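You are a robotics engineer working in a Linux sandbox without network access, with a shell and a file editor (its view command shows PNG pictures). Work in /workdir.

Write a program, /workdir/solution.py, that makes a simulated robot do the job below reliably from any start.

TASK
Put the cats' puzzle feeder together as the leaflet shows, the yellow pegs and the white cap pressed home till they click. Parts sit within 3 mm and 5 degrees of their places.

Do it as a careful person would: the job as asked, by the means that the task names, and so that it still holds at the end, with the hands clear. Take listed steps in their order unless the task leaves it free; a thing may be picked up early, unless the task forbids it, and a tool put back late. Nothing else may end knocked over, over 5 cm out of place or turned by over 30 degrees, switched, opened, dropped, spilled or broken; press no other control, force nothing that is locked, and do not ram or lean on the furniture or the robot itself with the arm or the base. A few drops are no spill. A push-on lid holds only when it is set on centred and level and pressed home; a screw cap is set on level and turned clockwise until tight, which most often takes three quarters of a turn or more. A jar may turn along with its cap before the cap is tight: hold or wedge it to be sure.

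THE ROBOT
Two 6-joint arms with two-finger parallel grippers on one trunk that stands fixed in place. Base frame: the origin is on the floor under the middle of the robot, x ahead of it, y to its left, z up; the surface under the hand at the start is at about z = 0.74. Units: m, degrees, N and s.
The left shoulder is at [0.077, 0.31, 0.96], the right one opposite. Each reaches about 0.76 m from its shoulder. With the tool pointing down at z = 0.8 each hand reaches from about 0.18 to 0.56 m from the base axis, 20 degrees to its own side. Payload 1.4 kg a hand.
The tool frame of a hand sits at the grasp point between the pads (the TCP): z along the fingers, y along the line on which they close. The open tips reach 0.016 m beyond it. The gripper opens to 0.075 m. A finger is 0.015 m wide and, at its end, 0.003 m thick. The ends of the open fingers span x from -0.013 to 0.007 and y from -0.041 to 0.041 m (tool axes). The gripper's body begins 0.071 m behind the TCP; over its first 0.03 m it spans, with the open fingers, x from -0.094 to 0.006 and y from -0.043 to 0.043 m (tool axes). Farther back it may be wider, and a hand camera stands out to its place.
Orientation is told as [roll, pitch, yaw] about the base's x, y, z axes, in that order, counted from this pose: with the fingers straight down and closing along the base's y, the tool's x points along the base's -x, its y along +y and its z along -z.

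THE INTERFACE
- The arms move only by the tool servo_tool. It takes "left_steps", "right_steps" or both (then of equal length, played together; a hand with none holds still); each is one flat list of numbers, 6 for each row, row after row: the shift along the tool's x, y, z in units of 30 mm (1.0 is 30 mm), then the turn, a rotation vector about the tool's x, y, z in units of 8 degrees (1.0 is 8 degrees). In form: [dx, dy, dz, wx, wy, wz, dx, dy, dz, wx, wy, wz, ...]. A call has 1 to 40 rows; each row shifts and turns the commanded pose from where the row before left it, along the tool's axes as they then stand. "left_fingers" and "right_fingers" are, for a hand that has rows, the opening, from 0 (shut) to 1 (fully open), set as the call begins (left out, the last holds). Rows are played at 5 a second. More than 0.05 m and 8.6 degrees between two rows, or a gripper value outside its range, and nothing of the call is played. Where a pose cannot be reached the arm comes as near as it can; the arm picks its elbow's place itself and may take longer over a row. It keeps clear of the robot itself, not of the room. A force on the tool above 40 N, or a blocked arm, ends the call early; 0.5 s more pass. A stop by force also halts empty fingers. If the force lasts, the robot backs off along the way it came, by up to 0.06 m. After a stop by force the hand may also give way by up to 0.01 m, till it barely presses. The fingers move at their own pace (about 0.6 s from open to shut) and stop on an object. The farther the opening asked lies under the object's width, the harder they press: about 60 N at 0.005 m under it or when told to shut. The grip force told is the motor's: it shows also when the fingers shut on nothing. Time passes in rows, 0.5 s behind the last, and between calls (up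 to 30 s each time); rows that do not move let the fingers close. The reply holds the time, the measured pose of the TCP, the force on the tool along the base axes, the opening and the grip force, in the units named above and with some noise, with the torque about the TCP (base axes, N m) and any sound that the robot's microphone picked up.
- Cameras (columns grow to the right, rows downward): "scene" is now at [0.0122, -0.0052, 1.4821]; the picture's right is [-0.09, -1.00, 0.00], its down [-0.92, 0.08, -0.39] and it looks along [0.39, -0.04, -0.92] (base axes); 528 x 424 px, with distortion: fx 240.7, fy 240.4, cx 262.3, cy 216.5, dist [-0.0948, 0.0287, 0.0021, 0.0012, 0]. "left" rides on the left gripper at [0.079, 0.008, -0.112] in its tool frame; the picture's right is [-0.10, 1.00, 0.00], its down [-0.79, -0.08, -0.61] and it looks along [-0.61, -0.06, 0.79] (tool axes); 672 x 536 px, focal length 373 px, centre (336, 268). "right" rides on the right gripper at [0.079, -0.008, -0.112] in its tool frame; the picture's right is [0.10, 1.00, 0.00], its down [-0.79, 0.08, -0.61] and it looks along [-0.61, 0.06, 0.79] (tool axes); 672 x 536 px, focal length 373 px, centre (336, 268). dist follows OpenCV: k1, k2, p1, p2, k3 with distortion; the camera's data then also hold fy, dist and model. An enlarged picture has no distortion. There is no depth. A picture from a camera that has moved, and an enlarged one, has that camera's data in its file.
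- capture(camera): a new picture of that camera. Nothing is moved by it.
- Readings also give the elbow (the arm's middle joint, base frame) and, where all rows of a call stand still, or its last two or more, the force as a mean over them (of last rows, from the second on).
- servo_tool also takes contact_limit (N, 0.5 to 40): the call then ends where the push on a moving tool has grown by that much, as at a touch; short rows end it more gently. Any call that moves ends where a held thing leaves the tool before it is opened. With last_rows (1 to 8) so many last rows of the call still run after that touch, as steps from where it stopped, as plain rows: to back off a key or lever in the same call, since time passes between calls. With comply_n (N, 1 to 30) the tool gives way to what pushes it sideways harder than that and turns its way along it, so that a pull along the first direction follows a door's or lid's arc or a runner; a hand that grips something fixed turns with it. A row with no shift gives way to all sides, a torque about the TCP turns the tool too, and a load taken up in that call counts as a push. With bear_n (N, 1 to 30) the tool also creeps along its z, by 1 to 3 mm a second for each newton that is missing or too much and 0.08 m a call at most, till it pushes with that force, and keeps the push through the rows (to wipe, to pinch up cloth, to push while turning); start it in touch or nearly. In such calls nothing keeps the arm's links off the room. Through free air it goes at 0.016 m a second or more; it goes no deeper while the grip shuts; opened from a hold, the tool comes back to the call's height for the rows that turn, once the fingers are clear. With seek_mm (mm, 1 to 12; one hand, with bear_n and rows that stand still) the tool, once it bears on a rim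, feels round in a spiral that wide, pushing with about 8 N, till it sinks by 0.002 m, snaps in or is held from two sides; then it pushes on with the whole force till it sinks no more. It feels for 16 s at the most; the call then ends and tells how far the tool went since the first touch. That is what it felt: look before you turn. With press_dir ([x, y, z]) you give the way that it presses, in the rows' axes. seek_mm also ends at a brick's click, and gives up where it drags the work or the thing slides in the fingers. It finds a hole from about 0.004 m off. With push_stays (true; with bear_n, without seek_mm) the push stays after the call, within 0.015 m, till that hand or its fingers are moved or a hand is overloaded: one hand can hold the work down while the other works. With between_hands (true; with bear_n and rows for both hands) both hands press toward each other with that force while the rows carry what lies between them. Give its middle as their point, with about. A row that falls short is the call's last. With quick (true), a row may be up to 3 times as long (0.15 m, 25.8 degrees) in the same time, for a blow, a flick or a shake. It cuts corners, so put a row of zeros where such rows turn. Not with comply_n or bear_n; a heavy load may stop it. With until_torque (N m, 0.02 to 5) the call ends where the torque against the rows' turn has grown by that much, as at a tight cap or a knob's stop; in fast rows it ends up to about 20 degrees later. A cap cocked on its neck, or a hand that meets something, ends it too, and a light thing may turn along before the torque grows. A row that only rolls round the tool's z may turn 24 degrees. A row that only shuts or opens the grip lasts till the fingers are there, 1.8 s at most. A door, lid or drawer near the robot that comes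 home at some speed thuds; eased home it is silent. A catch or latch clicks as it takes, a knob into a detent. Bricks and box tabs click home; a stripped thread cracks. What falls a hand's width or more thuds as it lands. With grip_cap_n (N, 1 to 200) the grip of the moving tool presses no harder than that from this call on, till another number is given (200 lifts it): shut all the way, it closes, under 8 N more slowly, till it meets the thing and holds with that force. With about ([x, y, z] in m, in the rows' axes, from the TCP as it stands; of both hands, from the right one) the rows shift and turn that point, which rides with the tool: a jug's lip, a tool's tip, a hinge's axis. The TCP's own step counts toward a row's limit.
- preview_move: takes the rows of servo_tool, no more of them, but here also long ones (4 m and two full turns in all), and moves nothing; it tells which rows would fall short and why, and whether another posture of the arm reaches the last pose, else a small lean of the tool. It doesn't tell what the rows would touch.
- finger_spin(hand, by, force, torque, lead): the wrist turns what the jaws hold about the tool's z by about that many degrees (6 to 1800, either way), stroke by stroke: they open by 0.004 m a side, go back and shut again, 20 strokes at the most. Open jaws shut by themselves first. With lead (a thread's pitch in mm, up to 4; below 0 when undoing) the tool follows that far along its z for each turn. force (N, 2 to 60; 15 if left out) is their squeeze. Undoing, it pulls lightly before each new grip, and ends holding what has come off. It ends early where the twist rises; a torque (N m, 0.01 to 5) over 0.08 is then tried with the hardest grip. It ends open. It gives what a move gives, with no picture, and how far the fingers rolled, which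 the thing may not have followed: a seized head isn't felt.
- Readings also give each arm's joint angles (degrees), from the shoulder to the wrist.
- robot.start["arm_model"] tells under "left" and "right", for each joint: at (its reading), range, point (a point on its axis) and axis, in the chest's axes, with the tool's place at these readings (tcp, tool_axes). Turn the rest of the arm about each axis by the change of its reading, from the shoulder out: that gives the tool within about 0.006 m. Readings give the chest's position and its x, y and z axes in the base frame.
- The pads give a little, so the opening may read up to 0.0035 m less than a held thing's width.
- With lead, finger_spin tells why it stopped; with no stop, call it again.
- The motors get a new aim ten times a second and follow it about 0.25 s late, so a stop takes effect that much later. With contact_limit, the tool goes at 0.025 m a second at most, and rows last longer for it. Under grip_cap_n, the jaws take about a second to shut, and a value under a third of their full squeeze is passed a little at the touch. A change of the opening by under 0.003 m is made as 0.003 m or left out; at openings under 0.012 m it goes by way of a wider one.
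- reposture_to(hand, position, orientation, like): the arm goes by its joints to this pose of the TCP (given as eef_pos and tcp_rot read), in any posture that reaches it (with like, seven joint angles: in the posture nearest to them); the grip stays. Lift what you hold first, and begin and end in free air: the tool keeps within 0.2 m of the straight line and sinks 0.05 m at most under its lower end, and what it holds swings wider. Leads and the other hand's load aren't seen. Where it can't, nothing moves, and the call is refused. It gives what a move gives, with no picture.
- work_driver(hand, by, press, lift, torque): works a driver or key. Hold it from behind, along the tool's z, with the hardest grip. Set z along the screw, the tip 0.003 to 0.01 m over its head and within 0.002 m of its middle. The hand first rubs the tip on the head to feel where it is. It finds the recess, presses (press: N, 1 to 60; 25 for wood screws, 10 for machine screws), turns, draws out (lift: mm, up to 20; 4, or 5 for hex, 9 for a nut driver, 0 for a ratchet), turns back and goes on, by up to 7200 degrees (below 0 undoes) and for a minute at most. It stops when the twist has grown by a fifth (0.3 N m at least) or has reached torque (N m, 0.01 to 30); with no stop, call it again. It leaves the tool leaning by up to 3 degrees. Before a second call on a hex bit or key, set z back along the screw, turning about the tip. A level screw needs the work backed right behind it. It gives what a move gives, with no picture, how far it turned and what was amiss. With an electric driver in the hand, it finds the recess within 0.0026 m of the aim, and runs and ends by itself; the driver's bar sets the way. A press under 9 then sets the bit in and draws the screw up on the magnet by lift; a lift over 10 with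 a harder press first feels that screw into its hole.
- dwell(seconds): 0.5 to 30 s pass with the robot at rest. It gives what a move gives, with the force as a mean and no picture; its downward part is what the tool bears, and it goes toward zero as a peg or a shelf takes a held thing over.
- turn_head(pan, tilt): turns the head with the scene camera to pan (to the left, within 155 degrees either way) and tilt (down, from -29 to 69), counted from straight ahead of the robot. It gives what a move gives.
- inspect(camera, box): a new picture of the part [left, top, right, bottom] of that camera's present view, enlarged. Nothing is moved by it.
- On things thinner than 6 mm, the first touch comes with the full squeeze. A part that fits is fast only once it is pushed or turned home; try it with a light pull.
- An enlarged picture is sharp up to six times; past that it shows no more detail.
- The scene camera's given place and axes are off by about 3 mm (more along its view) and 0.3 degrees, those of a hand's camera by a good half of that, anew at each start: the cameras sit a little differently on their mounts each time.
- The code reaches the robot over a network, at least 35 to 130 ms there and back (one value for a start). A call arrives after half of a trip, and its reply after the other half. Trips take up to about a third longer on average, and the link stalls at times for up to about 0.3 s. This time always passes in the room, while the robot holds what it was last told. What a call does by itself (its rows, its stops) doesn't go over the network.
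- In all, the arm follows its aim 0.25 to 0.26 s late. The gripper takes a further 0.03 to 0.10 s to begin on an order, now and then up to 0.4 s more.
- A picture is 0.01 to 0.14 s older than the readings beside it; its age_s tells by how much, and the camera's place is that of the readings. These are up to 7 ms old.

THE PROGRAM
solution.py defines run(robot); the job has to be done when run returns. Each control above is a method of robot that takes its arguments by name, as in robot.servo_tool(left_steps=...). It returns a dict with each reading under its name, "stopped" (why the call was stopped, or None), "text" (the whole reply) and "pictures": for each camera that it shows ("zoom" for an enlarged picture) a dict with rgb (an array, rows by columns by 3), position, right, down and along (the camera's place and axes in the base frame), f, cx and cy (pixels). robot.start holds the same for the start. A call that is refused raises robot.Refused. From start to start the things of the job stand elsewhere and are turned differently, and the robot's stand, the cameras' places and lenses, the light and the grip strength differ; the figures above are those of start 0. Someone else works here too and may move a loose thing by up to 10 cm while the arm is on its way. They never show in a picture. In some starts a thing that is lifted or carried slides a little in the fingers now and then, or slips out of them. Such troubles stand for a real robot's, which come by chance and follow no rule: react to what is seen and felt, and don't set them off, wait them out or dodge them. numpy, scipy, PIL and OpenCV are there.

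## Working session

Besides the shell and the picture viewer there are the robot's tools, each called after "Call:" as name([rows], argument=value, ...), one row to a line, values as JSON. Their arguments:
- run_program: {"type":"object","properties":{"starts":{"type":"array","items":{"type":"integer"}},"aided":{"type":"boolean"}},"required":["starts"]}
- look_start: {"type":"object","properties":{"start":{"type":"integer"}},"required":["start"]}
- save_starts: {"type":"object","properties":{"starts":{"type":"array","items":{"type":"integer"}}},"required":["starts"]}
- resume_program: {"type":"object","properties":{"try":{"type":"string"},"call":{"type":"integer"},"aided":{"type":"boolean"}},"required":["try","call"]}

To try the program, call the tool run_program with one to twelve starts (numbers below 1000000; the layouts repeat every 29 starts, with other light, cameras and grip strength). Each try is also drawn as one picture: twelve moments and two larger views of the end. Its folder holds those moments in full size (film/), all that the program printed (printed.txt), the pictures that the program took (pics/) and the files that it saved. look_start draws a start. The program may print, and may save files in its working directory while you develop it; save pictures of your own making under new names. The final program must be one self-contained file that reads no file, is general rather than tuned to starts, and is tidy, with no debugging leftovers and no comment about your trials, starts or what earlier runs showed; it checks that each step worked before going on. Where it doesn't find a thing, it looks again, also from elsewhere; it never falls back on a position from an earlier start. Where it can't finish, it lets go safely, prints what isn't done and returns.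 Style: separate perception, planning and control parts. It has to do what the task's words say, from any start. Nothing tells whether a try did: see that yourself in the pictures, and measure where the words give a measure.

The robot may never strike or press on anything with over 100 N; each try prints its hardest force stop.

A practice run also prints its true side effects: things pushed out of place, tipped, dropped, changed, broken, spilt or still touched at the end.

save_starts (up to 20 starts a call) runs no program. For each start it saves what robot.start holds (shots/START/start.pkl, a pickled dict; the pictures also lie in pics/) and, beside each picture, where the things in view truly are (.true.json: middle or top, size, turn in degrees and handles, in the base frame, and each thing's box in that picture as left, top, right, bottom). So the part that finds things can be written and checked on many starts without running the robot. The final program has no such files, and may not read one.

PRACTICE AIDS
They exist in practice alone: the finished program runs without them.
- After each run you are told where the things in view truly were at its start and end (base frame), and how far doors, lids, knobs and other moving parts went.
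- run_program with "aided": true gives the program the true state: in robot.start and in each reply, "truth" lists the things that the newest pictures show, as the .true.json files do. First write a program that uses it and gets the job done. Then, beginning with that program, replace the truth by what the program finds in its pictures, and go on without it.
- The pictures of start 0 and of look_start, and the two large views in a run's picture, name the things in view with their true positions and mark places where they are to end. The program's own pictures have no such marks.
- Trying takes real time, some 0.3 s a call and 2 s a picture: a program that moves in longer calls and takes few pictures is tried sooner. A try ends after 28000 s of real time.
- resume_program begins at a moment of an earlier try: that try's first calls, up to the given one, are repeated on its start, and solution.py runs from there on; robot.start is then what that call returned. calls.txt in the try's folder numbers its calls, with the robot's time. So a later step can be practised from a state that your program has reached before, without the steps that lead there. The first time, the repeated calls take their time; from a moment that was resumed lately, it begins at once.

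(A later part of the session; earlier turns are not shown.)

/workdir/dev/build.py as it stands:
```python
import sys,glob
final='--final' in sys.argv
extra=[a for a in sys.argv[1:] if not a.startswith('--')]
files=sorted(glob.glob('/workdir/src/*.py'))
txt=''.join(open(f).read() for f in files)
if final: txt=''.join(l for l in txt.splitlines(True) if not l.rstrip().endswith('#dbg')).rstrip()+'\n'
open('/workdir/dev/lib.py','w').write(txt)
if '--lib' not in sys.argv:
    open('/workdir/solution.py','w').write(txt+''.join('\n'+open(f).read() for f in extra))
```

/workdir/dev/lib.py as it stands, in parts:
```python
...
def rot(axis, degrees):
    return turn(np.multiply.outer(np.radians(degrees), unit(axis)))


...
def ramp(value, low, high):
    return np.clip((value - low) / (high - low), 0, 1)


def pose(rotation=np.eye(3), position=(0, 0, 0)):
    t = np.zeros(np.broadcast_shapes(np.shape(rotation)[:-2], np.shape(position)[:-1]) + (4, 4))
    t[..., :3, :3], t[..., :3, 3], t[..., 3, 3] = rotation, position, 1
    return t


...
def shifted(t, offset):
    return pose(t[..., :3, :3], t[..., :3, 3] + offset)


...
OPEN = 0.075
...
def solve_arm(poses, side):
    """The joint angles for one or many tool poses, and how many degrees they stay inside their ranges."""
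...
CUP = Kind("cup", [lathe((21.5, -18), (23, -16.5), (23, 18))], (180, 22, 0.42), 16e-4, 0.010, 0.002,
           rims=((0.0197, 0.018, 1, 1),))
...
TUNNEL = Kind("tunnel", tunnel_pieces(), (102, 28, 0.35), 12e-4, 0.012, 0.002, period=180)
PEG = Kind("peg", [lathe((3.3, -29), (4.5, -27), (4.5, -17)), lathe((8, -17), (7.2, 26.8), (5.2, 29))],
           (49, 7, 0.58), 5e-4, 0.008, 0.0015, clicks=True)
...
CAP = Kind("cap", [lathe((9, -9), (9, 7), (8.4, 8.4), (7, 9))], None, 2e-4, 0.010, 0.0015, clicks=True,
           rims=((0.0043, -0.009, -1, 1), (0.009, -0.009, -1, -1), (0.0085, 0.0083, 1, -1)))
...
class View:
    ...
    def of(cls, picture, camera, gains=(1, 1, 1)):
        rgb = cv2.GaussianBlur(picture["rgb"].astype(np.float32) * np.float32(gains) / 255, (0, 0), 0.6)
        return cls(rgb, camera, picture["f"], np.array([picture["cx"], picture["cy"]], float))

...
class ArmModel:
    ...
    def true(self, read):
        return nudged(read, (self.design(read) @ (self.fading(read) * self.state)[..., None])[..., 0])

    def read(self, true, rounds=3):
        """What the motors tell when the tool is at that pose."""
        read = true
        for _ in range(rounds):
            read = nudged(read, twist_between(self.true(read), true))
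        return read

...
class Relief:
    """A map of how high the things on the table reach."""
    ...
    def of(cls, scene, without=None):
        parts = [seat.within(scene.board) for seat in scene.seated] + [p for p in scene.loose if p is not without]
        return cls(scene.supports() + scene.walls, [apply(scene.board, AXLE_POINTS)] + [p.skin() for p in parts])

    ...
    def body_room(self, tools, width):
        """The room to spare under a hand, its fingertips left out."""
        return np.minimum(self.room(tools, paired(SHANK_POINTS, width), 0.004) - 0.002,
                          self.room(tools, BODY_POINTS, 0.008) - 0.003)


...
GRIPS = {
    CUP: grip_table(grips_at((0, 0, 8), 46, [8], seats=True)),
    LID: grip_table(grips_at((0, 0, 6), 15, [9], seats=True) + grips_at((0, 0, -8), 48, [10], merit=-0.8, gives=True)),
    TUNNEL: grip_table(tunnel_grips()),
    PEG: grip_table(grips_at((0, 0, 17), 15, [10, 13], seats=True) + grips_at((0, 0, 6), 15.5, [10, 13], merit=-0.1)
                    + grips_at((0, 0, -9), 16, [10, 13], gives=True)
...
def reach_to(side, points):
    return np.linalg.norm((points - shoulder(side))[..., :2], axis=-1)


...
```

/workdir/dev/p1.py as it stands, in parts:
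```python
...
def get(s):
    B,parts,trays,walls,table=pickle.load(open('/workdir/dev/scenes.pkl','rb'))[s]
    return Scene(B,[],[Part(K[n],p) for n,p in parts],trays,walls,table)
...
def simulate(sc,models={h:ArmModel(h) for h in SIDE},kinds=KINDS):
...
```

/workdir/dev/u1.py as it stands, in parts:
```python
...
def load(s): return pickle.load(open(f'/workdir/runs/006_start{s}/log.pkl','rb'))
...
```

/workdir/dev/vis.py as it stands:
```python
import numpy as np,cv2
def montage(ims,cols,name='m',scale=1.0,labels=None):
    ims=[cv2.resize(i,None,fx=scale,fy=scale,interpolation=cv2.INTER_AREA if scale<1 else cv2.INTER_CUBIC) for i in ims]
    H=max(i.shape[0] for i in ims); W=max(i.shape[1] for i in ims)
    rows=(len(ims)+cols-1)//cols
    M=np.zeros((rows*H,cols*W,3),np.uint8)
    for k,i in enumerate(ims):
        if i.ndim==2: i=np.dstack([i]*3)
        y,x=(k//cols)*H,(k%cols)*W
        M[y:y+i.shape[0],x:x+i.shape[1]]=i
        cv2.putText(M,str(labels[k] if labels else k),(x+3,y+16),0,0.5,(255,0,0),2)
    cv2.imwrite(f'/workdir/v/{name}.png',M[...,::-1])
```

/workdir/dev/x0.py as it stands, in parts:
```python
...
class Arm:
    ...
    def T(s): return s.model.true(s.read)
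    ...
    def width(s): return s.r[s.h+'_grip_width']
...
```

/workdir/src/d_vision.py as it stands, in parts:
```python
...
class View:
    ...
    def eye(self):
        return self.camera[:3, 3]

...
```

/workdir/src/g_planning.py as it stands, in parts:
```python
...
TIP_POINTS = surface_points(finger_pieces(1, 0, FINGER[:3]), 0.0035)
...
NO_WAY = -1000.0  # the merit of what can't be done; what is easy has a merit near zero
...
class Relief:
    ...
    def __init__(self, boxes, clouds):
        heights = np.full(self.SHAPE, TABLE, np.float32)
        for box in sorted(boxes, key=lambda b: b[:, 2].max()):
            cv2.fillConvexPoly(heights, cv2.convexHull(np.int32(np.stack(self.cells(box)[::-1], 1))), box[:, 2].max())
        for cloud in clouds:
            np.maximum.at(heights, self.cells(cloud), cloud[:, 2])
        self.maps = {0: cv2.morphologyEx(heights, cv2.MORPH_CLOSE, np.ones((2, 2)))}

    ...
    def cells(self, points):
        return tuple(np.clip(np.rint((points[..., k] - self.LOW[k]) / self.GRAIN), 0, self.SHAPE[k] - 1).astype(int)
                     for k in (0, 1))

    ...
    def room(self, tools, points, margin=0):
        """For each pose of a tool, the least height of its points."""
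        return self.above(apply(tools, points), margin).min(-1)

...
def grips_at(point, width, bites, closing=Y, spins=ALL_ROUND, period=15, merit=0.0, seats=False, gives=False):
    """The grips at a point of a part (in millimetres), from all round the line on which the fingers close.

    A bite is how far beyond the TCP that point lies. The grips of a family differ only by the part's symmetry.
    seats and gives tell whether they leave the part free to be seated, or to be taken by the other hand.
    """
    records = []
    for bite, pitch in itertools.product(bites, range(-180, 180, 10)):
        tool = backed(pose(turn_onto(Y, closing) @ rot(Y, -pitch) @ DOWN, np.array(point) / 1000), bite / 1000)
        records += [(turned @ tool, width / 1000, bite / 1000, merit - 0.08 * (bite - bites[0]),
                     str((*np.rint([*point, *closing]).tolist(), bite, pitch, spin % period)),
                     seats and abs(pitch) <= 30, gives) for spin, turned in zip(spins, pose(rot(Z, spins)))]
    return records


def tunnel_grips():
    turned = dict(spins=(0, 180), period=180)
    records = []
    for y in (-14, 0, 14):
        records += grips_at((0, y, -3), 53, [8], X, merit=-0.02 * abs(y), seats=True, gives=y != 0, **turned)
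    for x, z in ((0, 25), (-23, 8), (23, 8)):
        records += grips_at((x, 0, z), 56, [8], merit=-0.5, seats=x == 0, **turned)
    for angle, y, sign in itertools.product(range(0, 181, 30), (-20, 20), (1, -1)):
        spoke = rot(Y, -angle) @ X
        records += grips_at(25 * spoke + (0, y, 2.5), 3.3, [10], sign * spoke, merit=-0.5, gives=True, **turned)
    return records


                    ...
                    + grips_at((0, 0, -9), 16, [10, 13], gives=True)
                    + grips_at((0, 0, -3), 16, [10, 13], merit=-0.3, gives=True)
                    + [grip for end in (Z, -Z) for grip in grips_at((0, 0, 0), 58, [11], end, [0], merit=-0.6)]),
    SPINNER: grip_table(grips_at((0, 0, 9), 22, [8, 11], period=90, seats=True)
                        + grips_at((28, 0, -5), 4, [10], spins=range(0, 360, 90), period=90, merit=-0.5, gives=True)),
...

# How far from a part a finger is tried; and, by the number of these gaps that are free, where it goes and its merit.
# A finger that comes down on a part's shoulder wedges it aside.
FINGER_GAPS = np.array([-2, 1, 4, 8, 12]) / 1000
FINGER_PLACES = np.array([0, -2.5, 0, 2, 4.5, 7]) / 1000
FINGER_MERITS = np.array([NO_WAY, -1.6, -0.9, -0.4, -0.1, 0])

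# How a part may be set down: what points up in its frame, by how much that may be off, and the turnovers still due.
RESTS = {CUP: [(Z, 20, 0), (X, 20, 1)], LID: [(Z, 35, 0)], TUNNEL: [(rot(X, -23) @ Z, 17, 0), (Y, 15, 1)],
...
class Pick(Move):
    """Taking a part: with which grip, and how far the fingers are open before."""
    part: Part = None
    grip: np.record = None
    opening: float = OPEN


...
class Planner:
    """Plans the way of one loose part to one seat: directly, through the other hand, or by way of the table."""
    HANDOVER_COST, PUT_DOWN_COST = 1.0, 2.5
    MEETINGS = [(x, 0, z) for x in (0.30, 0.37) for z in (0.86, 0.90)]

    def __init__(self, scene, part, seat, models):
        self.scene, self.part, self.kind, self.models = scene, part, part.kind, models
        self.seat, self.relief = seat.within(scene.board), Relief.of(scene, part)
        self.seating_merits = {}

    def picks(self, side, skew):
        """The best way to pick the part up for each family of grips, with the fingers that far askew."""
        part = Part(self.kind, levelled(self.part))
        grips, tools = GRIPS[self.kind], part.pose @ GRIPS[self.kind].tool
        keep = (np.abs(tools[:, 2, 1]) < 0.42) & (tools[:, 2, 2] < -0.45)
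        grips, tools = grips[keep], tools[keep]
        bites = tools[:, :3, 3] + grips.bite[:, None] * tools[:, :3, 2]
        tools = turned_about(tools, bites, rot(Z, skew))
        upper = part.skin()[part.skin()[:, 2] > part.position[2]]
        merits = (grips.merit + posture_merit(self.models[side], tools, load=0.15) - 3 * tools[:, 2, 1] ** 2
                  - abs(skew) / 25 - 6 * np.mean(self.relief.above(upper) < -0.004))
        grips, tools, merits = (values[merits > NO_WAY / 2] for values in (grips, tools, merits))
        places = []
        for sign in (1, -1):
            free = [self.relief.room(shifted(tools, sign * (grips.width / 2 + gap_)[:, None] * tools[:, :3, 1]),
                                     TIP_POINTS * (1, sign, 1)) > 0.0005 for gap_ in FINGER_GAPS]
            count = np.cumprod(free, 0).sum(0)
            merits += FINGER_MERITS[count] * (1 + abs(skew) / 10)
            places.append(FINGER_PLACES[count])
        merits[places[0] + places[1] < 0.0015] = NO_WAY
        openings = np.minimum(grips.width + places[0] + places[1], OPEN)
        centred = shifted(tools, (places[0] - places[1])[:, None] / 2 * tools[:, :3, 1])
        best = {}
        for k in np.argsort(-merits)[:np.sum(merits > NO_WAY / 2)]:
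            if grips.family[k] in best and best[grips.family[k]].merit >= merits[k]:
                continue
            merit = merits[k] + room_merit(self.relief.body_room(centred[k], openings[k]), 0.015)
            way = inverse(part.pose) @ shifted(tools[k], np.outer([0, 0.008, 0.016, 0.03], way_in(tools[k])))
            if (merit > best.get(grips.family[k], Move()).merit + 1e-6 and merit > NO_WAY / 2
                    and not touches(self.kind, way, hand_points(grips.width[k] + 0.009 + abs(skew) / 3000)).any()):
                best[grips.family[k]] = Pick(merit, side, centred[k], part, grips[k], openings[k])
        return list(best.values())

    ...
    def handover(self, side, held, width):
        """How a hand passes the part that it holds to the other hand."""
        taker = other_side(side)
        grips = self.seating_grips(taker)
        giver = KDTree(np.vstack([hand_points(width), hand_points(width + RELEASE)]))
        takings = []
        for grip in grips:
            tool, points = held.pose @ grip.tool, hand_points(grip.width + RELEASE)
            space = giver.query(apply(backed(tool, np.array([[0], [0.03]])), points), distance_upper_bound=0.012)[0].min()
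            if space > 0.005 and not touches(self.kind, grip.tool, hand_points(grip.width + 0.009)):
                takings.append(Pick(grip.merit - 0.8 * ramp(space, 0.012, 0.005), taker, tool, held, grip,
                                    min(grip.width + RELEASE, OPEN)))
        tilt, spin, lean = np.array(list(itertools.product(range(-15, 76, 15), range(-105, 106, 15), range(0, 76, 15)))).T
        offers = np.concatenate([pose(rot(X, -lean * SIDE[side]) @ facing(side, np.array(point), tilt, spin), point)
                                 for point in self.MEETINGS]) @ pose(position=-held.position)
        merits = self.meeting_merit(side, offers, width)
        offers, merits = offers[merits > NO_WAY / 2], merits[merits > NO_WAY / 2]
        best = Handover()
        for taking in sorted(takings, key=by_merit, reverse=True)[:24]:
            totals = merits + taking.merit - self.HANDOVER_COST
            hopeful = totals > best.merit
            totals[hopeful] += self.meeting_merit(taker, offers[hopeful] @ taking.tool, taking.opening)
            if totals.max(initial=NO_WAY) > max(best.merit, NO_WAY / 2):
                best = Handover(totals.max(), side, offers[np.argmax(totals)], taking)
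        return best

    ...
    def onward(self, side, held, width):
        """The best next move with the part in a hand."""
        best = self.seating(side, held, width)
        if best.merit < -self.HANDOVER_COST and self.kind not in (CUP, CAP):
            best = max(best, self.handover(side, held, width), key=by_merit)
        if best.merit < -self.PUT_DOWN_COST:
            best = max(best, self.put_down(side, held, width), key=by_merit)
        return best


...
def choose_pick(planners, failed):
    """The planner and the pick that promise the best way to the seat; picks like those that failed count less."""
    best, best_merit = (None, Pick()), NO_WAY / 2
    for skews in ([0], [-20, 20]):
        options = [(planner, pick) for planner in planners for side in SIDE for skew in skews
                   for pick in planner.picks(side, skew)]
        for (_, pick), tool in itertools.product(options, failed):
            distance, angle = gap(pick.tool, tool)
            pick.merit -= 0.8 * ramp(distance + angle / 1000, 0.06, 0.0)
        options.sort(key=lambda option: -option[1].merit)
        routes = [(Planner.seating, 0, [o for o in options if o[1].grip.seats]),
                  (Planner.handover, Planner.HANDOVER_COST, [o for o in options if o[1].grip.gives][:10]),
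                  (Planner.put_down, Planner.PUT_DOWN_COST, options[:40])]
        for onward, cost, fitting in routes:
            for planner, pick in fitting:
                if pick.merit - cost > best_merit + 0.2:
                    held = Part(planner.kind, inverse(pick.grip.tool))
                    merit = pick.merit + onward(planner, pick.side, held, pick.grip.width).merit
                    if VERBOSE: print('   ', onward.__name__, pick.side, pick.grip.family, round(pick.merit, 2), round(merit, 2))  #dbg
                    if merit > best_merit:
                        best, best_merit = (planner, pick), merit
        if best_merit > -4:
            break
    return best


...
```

```bash
cd /workdir/dev && python3 p1.py 2 3 4 7 13 | grep -v "^ cup\|^ lid\|^ spinner" | cut -c1-170; python3 - <<'E'
from p1 import *
sc=get(10); p=[p for p in sc.loose if p.kind is TUNNEL][0]; print(p.pose.round(3), reach_to('right',p.position))
import json,glob
for f in glob.glob('/workdir/shots/10/pics/*scene*.true.json'):
    for t in json.load(open(f)) if isinstance(json.load(open(f)),list) else json.load(open(f))['things']:
        if 'tunnel' in t['name']: print(t)
g=GRIPS[TUNNEL]; T=p.pose@g.tool; keep=(np.abs(T[:,2,1])<.42)&(T[:,2,2]<-.45)
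q,m=solve_arm(T[keep],'right'); o=np.argsort(-m)[:12]
R=Relief.of(sc,p)
for i in o: print(g[keep].family[i],g[keep].width[i],m[i].round(1),q[i].round(),T[keep][i][:3,3].round(3),R.body_room(T[keep][i],g[keep].width[i]+.01).round(3))
E
```

```text
2
 drag 0.195->-0.009 l tilt0 spin-72 lean0 m23 w0.0213 to [ 0.33 -0.01] 96 merit-0.07 0.3s
 tunnel r0.53 t4 -0.1 r tilt19 spin79 lean18 m14 w53+14 | Seating -0.1 r tilt20 spin-24 lean-8 m47 0.1s
 peg r0.31 t89 -0.0 r tilt9 spin22 lean3 m50 w16+14 | Handover -1.1 r tilt36 spin-82 lean36 m36 / l tilt56 spin-17 lean-10 m36 | Seating -0.0 l tilt10 spin0 lean0 m21 0.6
 peg r0.44 t89 -0.1 r tilt9 spin61 lean8 m31 w16+14 | Handover -1.1 r tilt36 spin-82 lean36 m36 / l tilt56 spin-17 lean-10 m36 | Seating -0.0 l tilt10 spin-5 lean-1 m28 0
 peg r0.46 t92 -1.6 r tilt2 spin-9 lean-0 m16 w16+5 | Handover -1.2 r tilt36 spin-82 lean36 m36 / l tilt57 spin-93 lean-20 m25 | Seating -0.0 l tilt10 spin1 lean0 m29 0.5
 peg r0.43 t90 -1.8 r tilt10 spin5 lean1 m31 w16+5 | Handover -1.1 r tilt36 spin-82 lean36 m36 / l tilt46 spin84 lean1 m34 | Seating -0.0 l tilt10 spin-4 lean-1 m36 0.7s
 cap r0.29 t84 -0.3 r tilt24 spin17 lean-7 m29 w18+14 | PutDown -4.1 r tilt45 spin47 lean36 m13 -> [ 0.32 -0.27] t15/0 8.7s
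 cap r0.26 t0 -0.0 r tilt10 spin-5 lean-1 m38 w18+14 | Seating -0.0 r tilt10 spin4 lean1 m16 0.1s
3
 drag 0.045->-0.010 l tilt0 spin-39 lean-0 m20 w0.0213 to [0.39 0.02] -45 merit0.12 0.2s
 tunnel r0.56 t12 -0.2 r tilt33 spin18 lean23 m18 w53+14 | Seating -0.2 r tilt30 spin-12 lean-7 m47 0.1s
 peg r0.44 t4 -0.0 r tilt14 spin-14 lean-5 m33 w15+14 | Seating -0.0 r tilt10 spin4 lean1 m38 0.5s
 peg r0.50 t91 -0.4 r tilt11 spin69 lean11 m16 w16+12 | Handover -1.1 r tilt36 spin-82 lean36 m36 / l tilt46 spin84 lean1 m34 | Seating -0.0 l tilt10 spin3 lean1 m27 1.0s
 peg r0.33 t93 -0.7 r tilt15 spin-61 lean5 m44 w16+12 | Handover -1.1 r tilt45 spin-92 lean41 m26 / l tilt52 spin85 lean-2 m30 | Seating -0.0 l tilt10 spin0 lean0 m36 0.6
 peg r0.52 t93 -2.2 r tilt17 spin-2 lean15 m12 w16+2 | Handover -1.1 r tilt50 spin73 lean48 m40 / l tilt60 spin-26 lean-31 m36 | Seating -0.0 l tilt10 spin3 lean1 m36 0.3
 cap r0.23 t3 -0.0 r tilt13 spin-7 lean-3 m28 w18+14 | Seating -0.0 r tilt10 spin4 lean1 m32 0.1s
4
 drag 0.069->-0.010 l tilt0 spin52 lean-0 m13 w0.0426 to [0.41 0.05] -25 merit0.01 0.2s
 tunnel r0.52 t90 -0.5 r tilt20 spin-23 lean-8 m17 w3+14 | Handover -1.2 r tilt49 spin-53 lean47 m41 / l tilt64 spin-15 lean-59 m29 | Seating -0.1 l tilt20 spin-71 lean-1
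 peg r0.39 t87 -0.0 r tilt7 spin11 lean1 m37 w16+14 | Handover -1.1 r tilt36 spin-82 lean36 m36 / l tilt56 spin-17 lean-10 m36 | Seating -0.0 l tilt10 spin-1 lean-0 m24 0
 peg r0.29 t85 -0.1 r tilt25 spin81 lean25 m37 w16+14 | Handover -1.1 r tilt64 spin25 lean58 m30 / l tilt62 spin-39 lean-60 m28 | Seating -0.0 l tilt10 spin2 lean0 m27 0.
 peg r0.60 t73 -0.7 r tilt33 spin0 lean0 m15 w16+14 | PutDown -2.8 r tilt45 spin-50 lean-37 m25 -> [ 0.32 -0.15] t85/90 1.1s
 peg r0.30 t90 -0.0 r tilt10 spin-45 lean-7 m49 w16+14 | Handover -1.1 r tilt36 spin-82 lean36 m36 / l tilt56 spin-17 lean-10 m36 | Seating -0.0 l tilt10 spin1 lean0 m34 
 peg r0.63 t87 -2.2 r tilt22 spin108 lean-11 m7 w15+14 | PutDown -3.3 r tilt10 spin0 lean-0 m38 -> [ 0.32 -0.15] t85/90 1.6s
 peg r0.30 t90 -0.0 r tilt20 spin0 lean0 m34 w16+14 | Handover -1.1 r tilt64 spin25 lean58 m30 / l tilt62 spin-39 lean-60 m28 | Seating -0.0 l tilt10 spin4 lean1 m36 0.5s
 cap r0.25 t3 -0.0 r tilt12 spin2 lean-2 m32 w18+14 | Seating -0.0 r tilt10 spin-3 lean-1 m17 0.1s
7
 drag 0.085->-0.009 l tilt0 spin-28 lean-0 m13 w0.0213 to [ 0.32 -0.03] 87 merit0.07 0.3s
 tunnel r0.57 t1 -0.1 r tilt30 spin16 lean10 m21 w53+14 | Seating -0.2 r tilt30 spin-33 lean-17 m43 0.1s
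 peg r0.44 t5 -0.0 r tilt14 spin-8 lean-4 m32 w15+14 | Seating -0.0 r tilt10 spin1 lean0 m35 0.4s
 peg r0.29 t91 -0.1 r tilt11 spin57 lean10 m45 w16+14 | Handover -1.1 r tilt36 spin-82 lean36 m36 / l tilt56 spin-17 lean-10 m36 | Seating -0.0 l tilt10 spin-1 lean-0 m26
 peg r0.62 t93 -1.1 r tilt37 spin17 lean12 m16 w16+7 | Handover -1.1 r tilt64 spin26 lean58 m30 / l tilt65 spin76 lean-59 m29 | Seating -0.0 l tilt10 spin4 lean1 m26 0.3s
 peg r0.58 t94 -1.4 r tilt26 spin17 lean8 m16 w16+2 | Handover -1.1 r tilt64 spin25 lean58 m30 / l tilt66 spin17 lean-60 m28 | Seating -0.0 l tilt10 spin-1 lean-0 m34 0.2
 cap r0.35 t3 -0.0 r tilt13 spin-2 lean-1 m48 w18+14 | Seating -0.0 r tilt10 spin3 lean0 m19 0.1s
13
 drag 0.031->-0.010 r tilt20 spin8 lean3 m17 w0.008 to [0.41 0.07] -30 merit0.13 0.3s
 tunnel r0.57 t22 -1.1 r tilt30 spin-9 lean20 m12 w56+14 | Seating -0.2 r tilt20 spin-90 lean-20 m28 0.0s
 peg r0.39 t95 -0.0 r tilt15 spin27 lean7 m44 w16+14 | Handover -1.1 r tilt64 spin25 lean58 m30 / l tilt62 spin-39 lean-60 m28 | Seating -0.0 l tilt10 spin3 lean1 m27 0.5
 peg r0.38 t87 -0.7 r tilt17 spin-56 lean-14 m43 w16+12 | Handover -1.9 r tilt30 spin-92 lean26 m26 / l tilt64 spin-24 lean-16 m28 | Seating -0.1 l tilt20 spin47 lean15 m
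 peg r0.61 t94 -2.2 r tilt30 spin1 lean5 m8 w58+7 | Handover -2.1 r tilt43 spin96 lean5 m22 / l tilt47 spin73 lean-47 m41 | Seating -0.1 l tilt0 spin0 lean0 m28 0.6s
 NO PICK peg
 cap r0.38 t5 -0.0 r tilt15 spin-10 lean-4 m45 w18+14 | Seating -0.0 r tilt10 spin1 lean0 m16 0.1s
[[ 0.9    0.005  0.436  0.7  ]
 [ 0.436 -0.009 -0.9   -0.565]
 [-0.     1.    -0.01   0.768]
 [ 0.     0.     0.     1.   ]] 0.6929718786574336
{'name': 'paw tunnel', 'centre': [0.705, -0.561, 0.768], 'size': [0.053, 0.056, 0.058], 'yaw': -153.0, 'tilt': 90, 'foot_top_z': [0.74, 0.796], 'box': [391, 168, 413, 191]}
(22.0, -20.0, 15.0, -1.0, -0.0, -0.0, 10, -180, 0) 0.0033 17.7 [-23.  70.  57.  -6. -10.  -6.] [ 0.68  -0.584  0.793] -0.02
(-22.0, 20.0, 15.0, 1.0, -0.0, -0.0, 10, 120, 0) 0.0033 17.7 [-23.  70.  57.  -6. -10.  -6.] [ 0.68  -0.584  0.793] -0.02
(22.0, 20.0, 15.0, -1.0, -0.0, -0.0, 10, -180, 0) 0.0033 17.2 [-23.  75.  56. -10. -10.  -6.] [ 0.68  -0.583  0.753] -0.06
(-22.0, -20.0, 15.0, 1.0, -0.0, -0.0, 10, 120, 0) 0.0033 17.2 [-23.  75.  56. -10. -10.  -6.] [ 0.68  -0.583  0.753] -0.06
(13.0, -20.0, 24.0, -1.0, -0.0, -1.0, 10, -150, 0) 0.0033 9.7 [-29.  77.  41.   4.  22.  13.] [ 0.691 -0.592  0.793] 0.014
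(-12.0, 20.0, 24.0, 0.0, -0.0, -1.0, 10, 90, 0) 0.0033 9.7 [-29.  77.  41.   4.  22.  13.] [ 0.691 -0.592  0.793] 0.014
(13.0, 20.0, 24.0, -1.0, -0.0, -1.0, 10, -150, 0) 0.0033 8.9 [-29.  83.  40.   1.  22.  13.] [ 0.691 -0.592  0.753] -0.026
(-12.0, -20.0, 24.0, 0.0, -0.0, -1.0, 10, 90, 0) 0.0033 8.9 [-29.  83.  40.   1.  22.  13.] [ 0.691 -0.592  0.753] -0.026
(-25.0, 20.0, 3.0, 1.0, -0.0, -0.0, 10, 150, 0) 0.0033 4.9 [-16.  81.  32.  19. -40. -30.] [ 0.675 -0.571  0.793] -0.019
(25.0, -20.0, 2.0, -1.0, -0.0, -0.0, 10, 150, 0) 0.0033 4.9 [-16.  81.  32.  19. -40. -30.] [ 0.675 -0.571  0.793] -0.019
(22.0, 20.0, 15.0, -1.0, -0.0, -0.0, 10, 170, 0) 0.0033 4.4 [-23.  84.  31.  17.  -8.  -8.] [ 0.681 -0.584  0.754] -0.034
(-22.0, -20.0, 15.0, 1.0, -0.0, -0.0, 10, 110, 0) 0.0033 4.4 [-23.  84.  31.  17.  -8.  -8.] [ 0.681 -0.584  0.754] -0.034
```

```bash
cd /workdir && python3 - <<'E'
p='/workdir/src/g_planning.py'; s=open(p).read()
s=s.replace('''    for angle, y, sign in itertools.product(range(0, 181, 30), (-20, 20), (1, -1)):
        spoke = rot(Y, -angle) @ X
        records += grips_at(25 * spoke + (0, y, 2.5), 3.3, [10], sign * spoke, merit=-0.5, gives=True, **turned)
''','''    for y, sign in itertools.product((-1, 1), repeat=2):
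        for spoke in rot(Y, range(0, -181, -30)) @ X:  # on the wall
            records += grips_at(25 * spoke + (0, 21 * y, 2.5), 3.3, [10], sign * spoke, merit=-0.5, gives=True, **turned)
        for spoke in rot(Y, (-36, -144)) @ X:  # from the arch to the opposite foot
            records += grips_at((0, 17 * y, 2.5) - 3.3 * spoke, 59.5, [6], sign * spoke, merit=-0.7, **turned)
''')
s=s.replace('''                    + grips_at((0, 0, -3), 16, [10, 13], merit=-0.3, gives=True)
''','''                    + grips_at((0, 0, -3), 16, [10, 13], merit=-0.3, gives=True)
                    + grips_at((0, 0, -26), 9, [10, 12], merit=-0.6, gives=True)
''')
s=s.replace("str((*np.rint([*point, *closing]).tolist(), bite, pitch, spin % period))","str((*np.int32([*point, *closing * 9]).tolist(), bite, pitch, spin % period))")
open(p,'w').write(s)
E
cd dev; python3 build.py --lib; cat > p2.py <<'E'
from p1 import *
from vis import *
ims=[]
for s in (1,10,13,3):
    sc=get(s); R=Relief.of(sc); H=R.maps[0]
    a,b=R.cells(np.array([[.42,-.62,0],[.76,-.12,0]]))
    im=np.uint8(np.clip((H[a[0]:a[1],b[0]:b[1]]-.74)/.04,0,1)*255)[::-1,::-1]; ims.append(im)
    print(s); simulate(sc,kinds=(TUNNEL,PEG) if s==10 else (PEG,))
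montage(ims,2,scale=2.5,labels=[1,10,13,3])
E
python3 p2.py | cut -c1-120
```

```text
1
 drag 0.033->-0.011 l tilt0 spin-25 lean0 m28 w0.0213 to [0.41 0.05] -26 merit0.14 0.3s
 peg r0.46 t96 -0.1 r tilt14 spin-58 lean-12 m30 w16+14 | Handover -1.1 r tilt64 spin25 lean58 m30 / l tilt62 spin-39 le
 peg r0.32 t85 -0.2 r tilt5 spin-90 lean-5 m28 w16+14 | Handover -1.2 r tilt36 spin-82 lean36 m36 / l tilt56 spin-17 lea
 peg r0.55 t87 -6.4 r tilt23 spin17 lean-10 m22 w15+2 | PutDown -2.7 r tilt20 spin0 lean0 m32 -> [ 0.32 -0.15] t85/90 0.
 peg r0.30 t90 -0.0 r tilt10 spin0 lean0 m50 w16+14 | Handover -1.2 r tilt36 spin-82 lean36 m36 / l tilt56 spin-17 lean-
 peg r0.59 t87 -1.5 r tilt22 spin-35 lean3 m12 w15+4 | PutDown -2.6 r tilt20 spin0 lean0 m32 -> [ 0.32 -0.15] t90/90 0.7
 peg r0.30 t90 -0.0 r tilt10 spin0 lean0 m50 w16+14 | Handover -1.2 r tilt36 spin-82 lean36 m36 / l tilt56 spin-17 lean-
10
 drag 0.174->0.000 r tilt10 spin-24 lean-4 m23 w0.0213 to [ 0.35 -0.03] 109 merit-0.41 0.3s
 tunnel r0.69 t91 -2.0 r tilt56 spin10 lean14 m9 w60+14 | Handover -1.9 r tilt75 spin71 lean59 m29 / l tilt76 spin32 lea
 peg r0.36 t92 -0.1 r tilt18 spin-55 lean-15 m48 w16+14 | Handover -1.1 r tilt56 spin50 lean35 m41 / l tilt67 spin-48 le
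 peg r0.59 t93 -0.4 r tilt31 spin-78 lean-24 m14 w16+14 | Handover -1.1 r tilt56 spin50 lean35 m41 / l tilt76 spin5 lean
 peg r0.64 t90 -1.8 r tilt40 spin10 lean9 m19 w15+2 | PutDown -2.6 r tilt35 spin8 lean6 m23 -> [ 0.32 -0.5 ] t85/90 1.0s
 peg r0.33 t90 -0.0 r tilt10 spin7 lean1 m48 w16+14 | Handover -1.1 r tilt36 spin-82 lean36 m36 / l tilt56 spin-17 lean-
 peg r0.66 t88 -7.2 r tilt50 spin-59 lean-37 m4 w15+5 | PutDown -2.6 r tilt40 spin-43 lean-30 m28 -> [ 0.32 -0.5 ] t85/9
 peg r0.33 t90 -0.0 r tilt10 spin-38 lean-6 m48 w16+14 | Handover -1.1 r tilt36 spin-82 lean36 m36 / l tilt56 spin-17 le
13
 drag 0.031->-0.010 r tilt20 spin8 lean3 m17 w0.008 to [0.41 0.07] -30 merit0.13 0.3s
 peg r0.39 t95 -0.0 r tilt15 spin27 lean7 m44 w16+14 | Handover -1.1 r tilt64 spin25 lean58 m30 / l tilt62 spin-39 lean-
 peg r0.38 t87 -0.7 r tilt17 spin-56 lean-14 m43 w16+12 | Handover -1.9 r tilt30 spin-92 lean26 m26 / l tilt64 spin-24 l
 peg r0.61 t94 -2.2 r tilt30 spin1 lean5 m8 w58+7 | Handover -2.1 r tilt43 spin96 lean5 m22 / l tilt47 spin73 lean-47 m4
 NO PICK peg
3
 drag 0.045->-0.010 l tilt0 spin-39 lean-0 m20 w0.0213 to [0.39 0.02] -45 merit0.12 0.2s
 peg r0.44 t4 -0.0 r tilt14 spin-14 lean-5 m33 w15+14 | Seating -0.0 r tilt10 spin4 lean1 m38 0.5s
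 peg r0.50 t91 -0.4 r tilt11 spin69 lean11 m16 w16+12 | Handover -1.1 r tilt36 spin-82 lean36 m36 / l tilt46 spin84 lean
 peg r0.33 t93 -0.7 r tilt15 spin-61 lean5 m44 w16+12 | Handover -1.1 r tilt45 spin-92 lean41 m26 / l tilt52 spin85 lean
 peg r0.52 t93 -2.2 r tilt17 spin-2 lean15 m12 w16+2 | Handover -1.1 r tilt50 spin73 lean48 m40 / l tilt60 spin-26 lean-
```

View /workdir/v/m.png

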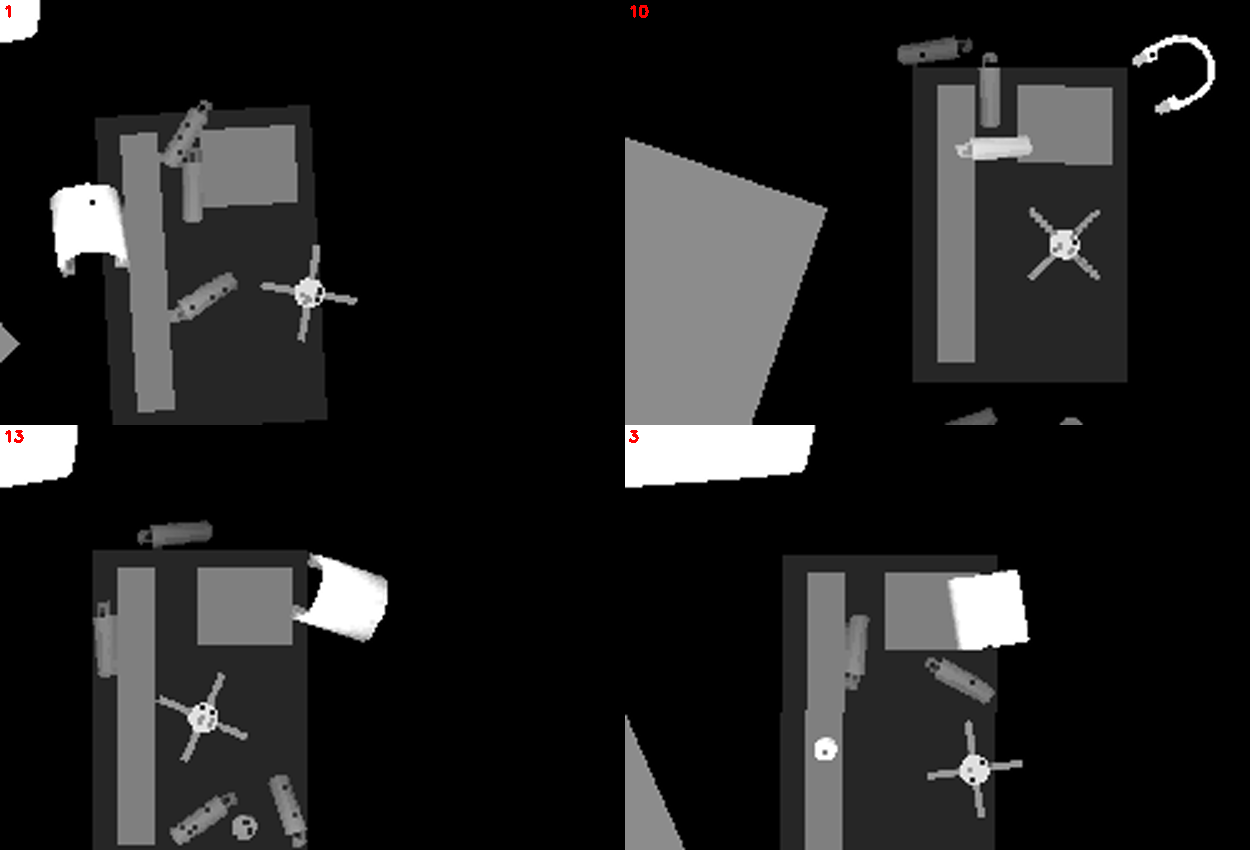

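```bash
cd /workdir && python3 - <<'E'
p='/workdir/src/g_planning.py'; s=open(p).read()
s=s.replace("cv2.MORPH_CLOSE, np.ones((2, 2)))}","cv2.MORPH_CLOSE, np.ones((3, 3)))}")
s=s.replace('''# A finger that comes down on a part's shoulder wedges it aside.
FINGER_GAPS = np.array([-2, 1, 4, 8, 12]) / 1000
FINGER_PLACES = np.array([0, -2.5, 0, 2, 4.5, 7]) / 1000
FINGER_MERITS = np.array([NO_WAY, -1.6, -0.9, -0.4, -0.1, 0])
''','''# Where a part lies against something, the finger comes down between them and scoops the part aside.
FINGER_GAPS = np.array([-5, -2, 1, 4, 8, 12, 17]) / 1000
FINGER_PLACES = np.array([0, -7, -5, -2, 2, 4.5, 8, 13]) / 1000
FINGER_MERITS = np.array([NO_WAY, -1.8, -1.4, -1.0, -0.4, -0.1, 0, 0])
''')
s=s.replace('''    """Taking a part: with which grip, and how far the fingers are open before."""
    part: Part = None
    grip: np.record = None
    opening: float = OPEN
''','''    """Taking a part: with which grip, how far the fingers are open before, and how far they scoop it along y."""
    part: Part = None
    grip: np.record = None
    opening: float = OPEN
    scoop: float = 0.0
''')
s=s.replace('''        merits[places[0] + places[1] < 0.0015] = NO_WAY
        openings = np.minimum(grips.width + places[0] + places[1], OPEN)
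''','''        places = np.minimum(places, np.maximum(0.007, 0.009 - np.array(places[::-1])))
        merits[(places.sum(0) < 0.0025) | (grips.width + places.sum(0) > OPEN)] = NO_WAY
        openings, scoops = grips.width + places.sum(0), np.minimum(places[0], 0) - np.minimum(places[1], 0)
''')
s=s.replace("Pick(merit, side, centred[k], part, grips[k], openings[k])","Pick(merit, side, centred[k], part, grips[k], openings[k], scoops[k])")
s=s.replace('''    HANDOVER_COST, PUT_DOWN_COST = 1.0, 2.5
''','''    PUT_DOWN_COST = 2.5
''')
s=s.replace('''        self.seating_merits = {}
''','''        self.handover_cost = {PEG: 1.0, CUP: -NO_WAY, CAP: -NO_WAY}.get(self.kind, 3.5)
        self.seating_merits = {}
''')
s=s.replace("merits + taking.merit - self.HANDOVER_COST","merits + taking.merit - self.handover_cost")
s=s.replace("if best.merit < -self.HANDOVER_COST and self.kind not in (CUP, CAP):","if best.merit < -self.handover_cost and self.kind not in (CUP, CAP):")
s=s.replace("self.handover_cost = {PEG: 1.0, CUP: -NO_WAY, CAP: -NO_WAY}.get(self.kind, 3.5)","self.handover_cost = 1.0 if self.kind is PEG else 3.5")
s=s.replace("Planner.HANDOVER_COST","planners[0].handover_cost")
open(p,'w').write(s)
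E
cd dev; python3 build.py --lib; python3 p2.py | cut -c1-120 | grep -v "+14 | Hand"
```

```text
1
 drag 0.033->-0.011 l tilt0 spin-25 lean0 m28 w0.0213 to [0.41 0.05] -26 merit0.14 0.3s
 peg r0.55 t87 -1.4 r tilt17 spin-3 lean-1 m17 w15+3 | PutDown -2.6 r tilt20 spin0 lean0 m32 -> [ 0.32 -0.15] t90/90 1.5
 peg r0.59 t87 -2.6 r tilt30 spin-37 lean-3 m15 w16+6 | Handover -2.1 r tilt28 spin-95 lean15 m23 / l tilt51 spin89 lean
10
 drag 0.174->0.000 r tilt10 spin-24 lean-4 m23 w0.0213 to [ 0.35 -0.03] 109 merit-0.41 0.3s
 peg r0.66 t88 -6.5 r tilt50 spin-59 lean-37 m0 w15+8 | PutDown -2.6 r tilt40 spin-43 lean-30 m28 -> [ 0.32 -0.5 ] t85/9
 NO PICK peg
13
 drag 0.031->-0.010 r tilt20 spin8 lean3 m17 w0.008 to [0.41 0.07] -30 merit0.13 0.3s
 peg r0.38 t87 -0.5 r tilt17 spin-56 lean-14 m43 w16+12 | Handover -1.9 r tilt30 spin-92 lean26 m26 / l tilt64 spin-24 l
 peg r0.53 t89 -1.9 r tilt24 spin-7 lean-18 m13 w16+8 | Handover -1.3 r tilt30 spin-92 lean26 m26 / l tilt64 spin-24 lea
 peg r0.61 t94 -2.0 r tilt30 spin0 lean5 m8 w58+9 | Handover -2.1 r tilt43 spin96 lean5 m22 / l tilt47 spin73 lean-47 m4
3
 drag 0.045->-0.010 l tilt0 spin-39 lean-0 m20 w0.0213 to [0.39 0.02] -45 merit0.12 0.2s
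 peg r0.44 t4 -0.0 r tilt14 spin-14 lean-5 m33 w15+14 | Seating -0.0 r tilt10 spin4 lean1 m38 0.6s
 peg r0.50 t91 -0.5 r tilt11 spin69 lean11 m17 w16+9 | Handover -1.2 r tilt36 spin-82 lean36 m36 / l tilt56 spin-17 lean
 peg r0.52 t93 -2.0 r tilt7 spin-4 lean-1 m11 w16+6 | Handover -1.3 r tilt56 spin36 lean36 m43 / l tilt54 spin-60 lean-4
```

```bash
cd /workdir && python3 - <<'E'
p='/workdir/src/g_planning.py'; s=open(p).read()
a=s.index("# How far from a part a finger is tried"); b=s.index("# How a part may be set down")
s=s[:a]+s[b:]
a=s.index("        places = []\n"); b=s.index("        best = {}\n")
s=s[:a]+'''        gaps = np.array([self.finger_gap(tools, grips.width, sign) for sign in (1, -1)])
        spare = gaps.sum(0)
        merits -= (1.4 * np.sum(ramp(gaps, 0.011, -0.005) ** 2, 0) + ramp(spare, 0.012, 0.004)) * (1 + abs(skew) / 20)
        places = gaps - np.minimum(spare / 3, 0.0035)
        places = np.minimum(places, np.maximum(0.007, 0.009 - places[::-1]))
        openings, scoops = grips.width + places.sum(0), np.minimum(places[0], 0) - np.minimum(places[1], 0)
        merits[(spare < 0.004) | (gaps.min(0) < -0.0055) | (openings > OPEN)] = NO_WAY
        centred = shifted(tools, (places[0] - places[1])[:, None] / 2 * tools[:, :3, 1])
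'''+s[b:]
s=s.replace('''    def picks(self, side, skew):
''','''    def finger_gap(self, tools, widths, sign):
        """How far from the part one finger finds room; under zero where it has to scoop the part aside."""
        free = [self.relief.room(shifted(tools, sign * (widths / 2 + out)[:, None] * tools[:, :3, 1]),
                                 TIP_POINTS * (1, sign, 1)) > 0.0005 for out in np.arange(-5, 19) / 1000]
        return (np.cumprod(free, 0).sum(0) - 6) / 1000

    def picks(self, side, skew):
''')
open(p,'w').write(s)
E
cd dev; python3 build.py --lib; python3 p2.py | cut -c1-120 | grep -v "+14 | Hand"
```

```text
1
 drag 0.033->-0.011 l tilt0 spin-25 lean0 m28 w0.0213 to [0.41 0.05] -26 merit0.14 0.3s
 peg r0.55 t87 -1.2 r tilt17 spin-4 lean-1 m17 w15+3 | PutDown -2.6 r tilt20 spin0 lean0 m32 -> [ 0.32 -0.15] t90/90 2.4
 peg r0.59 t87 -1.2 r tilt27 spin-34 lean-16 m13 w15+4 | PutDown -2.7 r tilt25 spin0 lean0 m27 -> [ 0.32 -0.15] t85/90 1
10
 drag 0.174->0.000 r tilt10 spin-24 lean-4 m23 w0.0213 to [ 0.35 -0.03] 109 merit-0.41 0.3s
 peg r0.64 t90 -1.7 r tilt40 spin11 lean9 m19 w15+3 | PutDown -2.6 r tilt35 spin8 lean6 m23 -> [ 0.32 -0.5 ] t85/90 1.1s
 peg r0.66 t88 -3.6 r tilt50 spin-59 lean-37 m1 w15+9 | PutDown -2.6 r tilt40 spin-43 lean-30 m28 -> [ 0.32 -0.5 ] t85/9
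13
 drag 0.031->-0.010 r tilt20 spin8 lean3 m17 w0.008 to [0.41 0.07] -30 merit0.13 0.3s
 peg r0.38 t87 -0.5 r tilt17 spin-56 lean-14 m42 w16+9 | Handover -1.3 r tilt30 spin-92 lean26 m26 / l tilt64 spin-24 le
 peg r0.53 t89 -1.3 r tilt19 spin-7 lean-3 m16 w16+8 | Handover -1.3 r tilt30 spin-92 lean26 m26 / l tilt64 spin-24 lean
 peg r0.61 t94 -3.4 r tilt30 spin-72 lean-20 m-4 w16+9 | Handover -1.1 r tilt57 spin37 lean32 m28 / l tilt69 spin-26 lea
3
 drag 0.045->-0.010 l tilt0 spin-39 lean-0 m20 w0.0213 to [0.39 0.02] -45 merit0.12 0.2s
 peg r0.44 t4 -0.0 r tilt14 spin-14 lean-5 m33 w15+14 | Seating -0.0 r tilt10 spin4 lean1 m38 0.8s
 peg r0.50 t91 -0.3 r tilt11 spin69 lean11 m17 w16+9 | Handover -1.1 r tilt36 spin-82 lean36 m36 / l tilt56 spin-17 lean
 peg r0.33 t93 -0.6 r tilt15 spin-61 lean5 m44 w16+12 | Handover -1.1 r tilt45 spin-92 lean41 m26 / l tilt52 spin85 lean
 peg r0.52 t93 -1.6 r tilt7 spin-4 lean-1 m11 w16+6 | Handover -1.3 r tilt56 spin36 lean36 m43 / l tilt54 spin-60 lean-4
```

```bash
cd /workdir && python3 - <<'E'
import pickle,glob,numpy as np,cv2
print({(s.split('/')[1],h,k) for s in glob.glob('shots/*/start.pkl') for h,p in pickle.load(open(s,'rb'))['pictures'].items() for k in p if k=='dist' and h!='scene'})
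print([ (round(pickle.load(open(s,'rb'))['pictures']['left']['f']),pickle.load(open(s,'rb'))['pictures']['left']['cx']) for s in glob.glob('shots/*/start.pkl')][:8])
for f in sorted(glob.glob('runs/00[78]*/log.pkl'))[:2]:
    L=pickle.load(open(f,'rb'))
    n=0
    for a,b in zip(L[:-1],L[1:]):
        if b['tag'].endswith('z') and b['pic']['f']>600 and a['pic']['f']<500:
            A,B=a['pic'],b['pic']; k=B['f']/A['f']
            M=np.array([[k,0,B['cx']-k*A['cx']],[0,k,B['cy']-k*A['cy']]])
            W=cv2.warpAffine(np.float32(A['rgb'].mean(2)),M,B['rgb'].shape[1::-1],flags=cv2.INTER_CUBIC)
            Zz=cv2.GaussianBlur(np.float32(B['rgb'].mean(2)),(0,0),k*.6)
            m=np.eye(2,3,dtype=np.float32); cv2.findTransformECC(Zz[30:-30,30:-30],W[30:-30,30:-30],m,cv2.MOTION_TRANSLATION)
            print(B['rgb'].shape,round(k,2),m[:,2].round(2),'if centres at +.5:',round(-(k-1)/2,2)); n+=1
            if n>3: break
E
```

```text
set()
[(373, 336.0), (373, 336.0), (373, 336.0), (373, 336.0), (373, 336.0), (373, 336.0), (373, 336.0), (373, 336.0)]
(536, 672, 3) 4.12 [-1.39 -0.78] if centres at +.5: -1.56
(536, 672, 3) 3.25 [-0.91 -0.98] if centres at +.5: -1.12
(536, 672, 3) 3.25 [-0.95 -0.94] if centres at +.5: -1.12
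(536, 672, 3) 4.7 [-1.1  -0.69] if centres at +.5: -1.85
(536, 672, 3) 4.12 [-1.43 -1.35] if centres at +.5: -1.56
(536, 672, 3) 3.27 [-0.94 -1.25] if centres at +.5: -1.13
(536, 672, 3) 3.27 [-0.99 -1.11] if centres at +.5: -1.13
(536, 672, 3) 4.54 [-1.35 -1.92] if centres at +.5: -1.77
```

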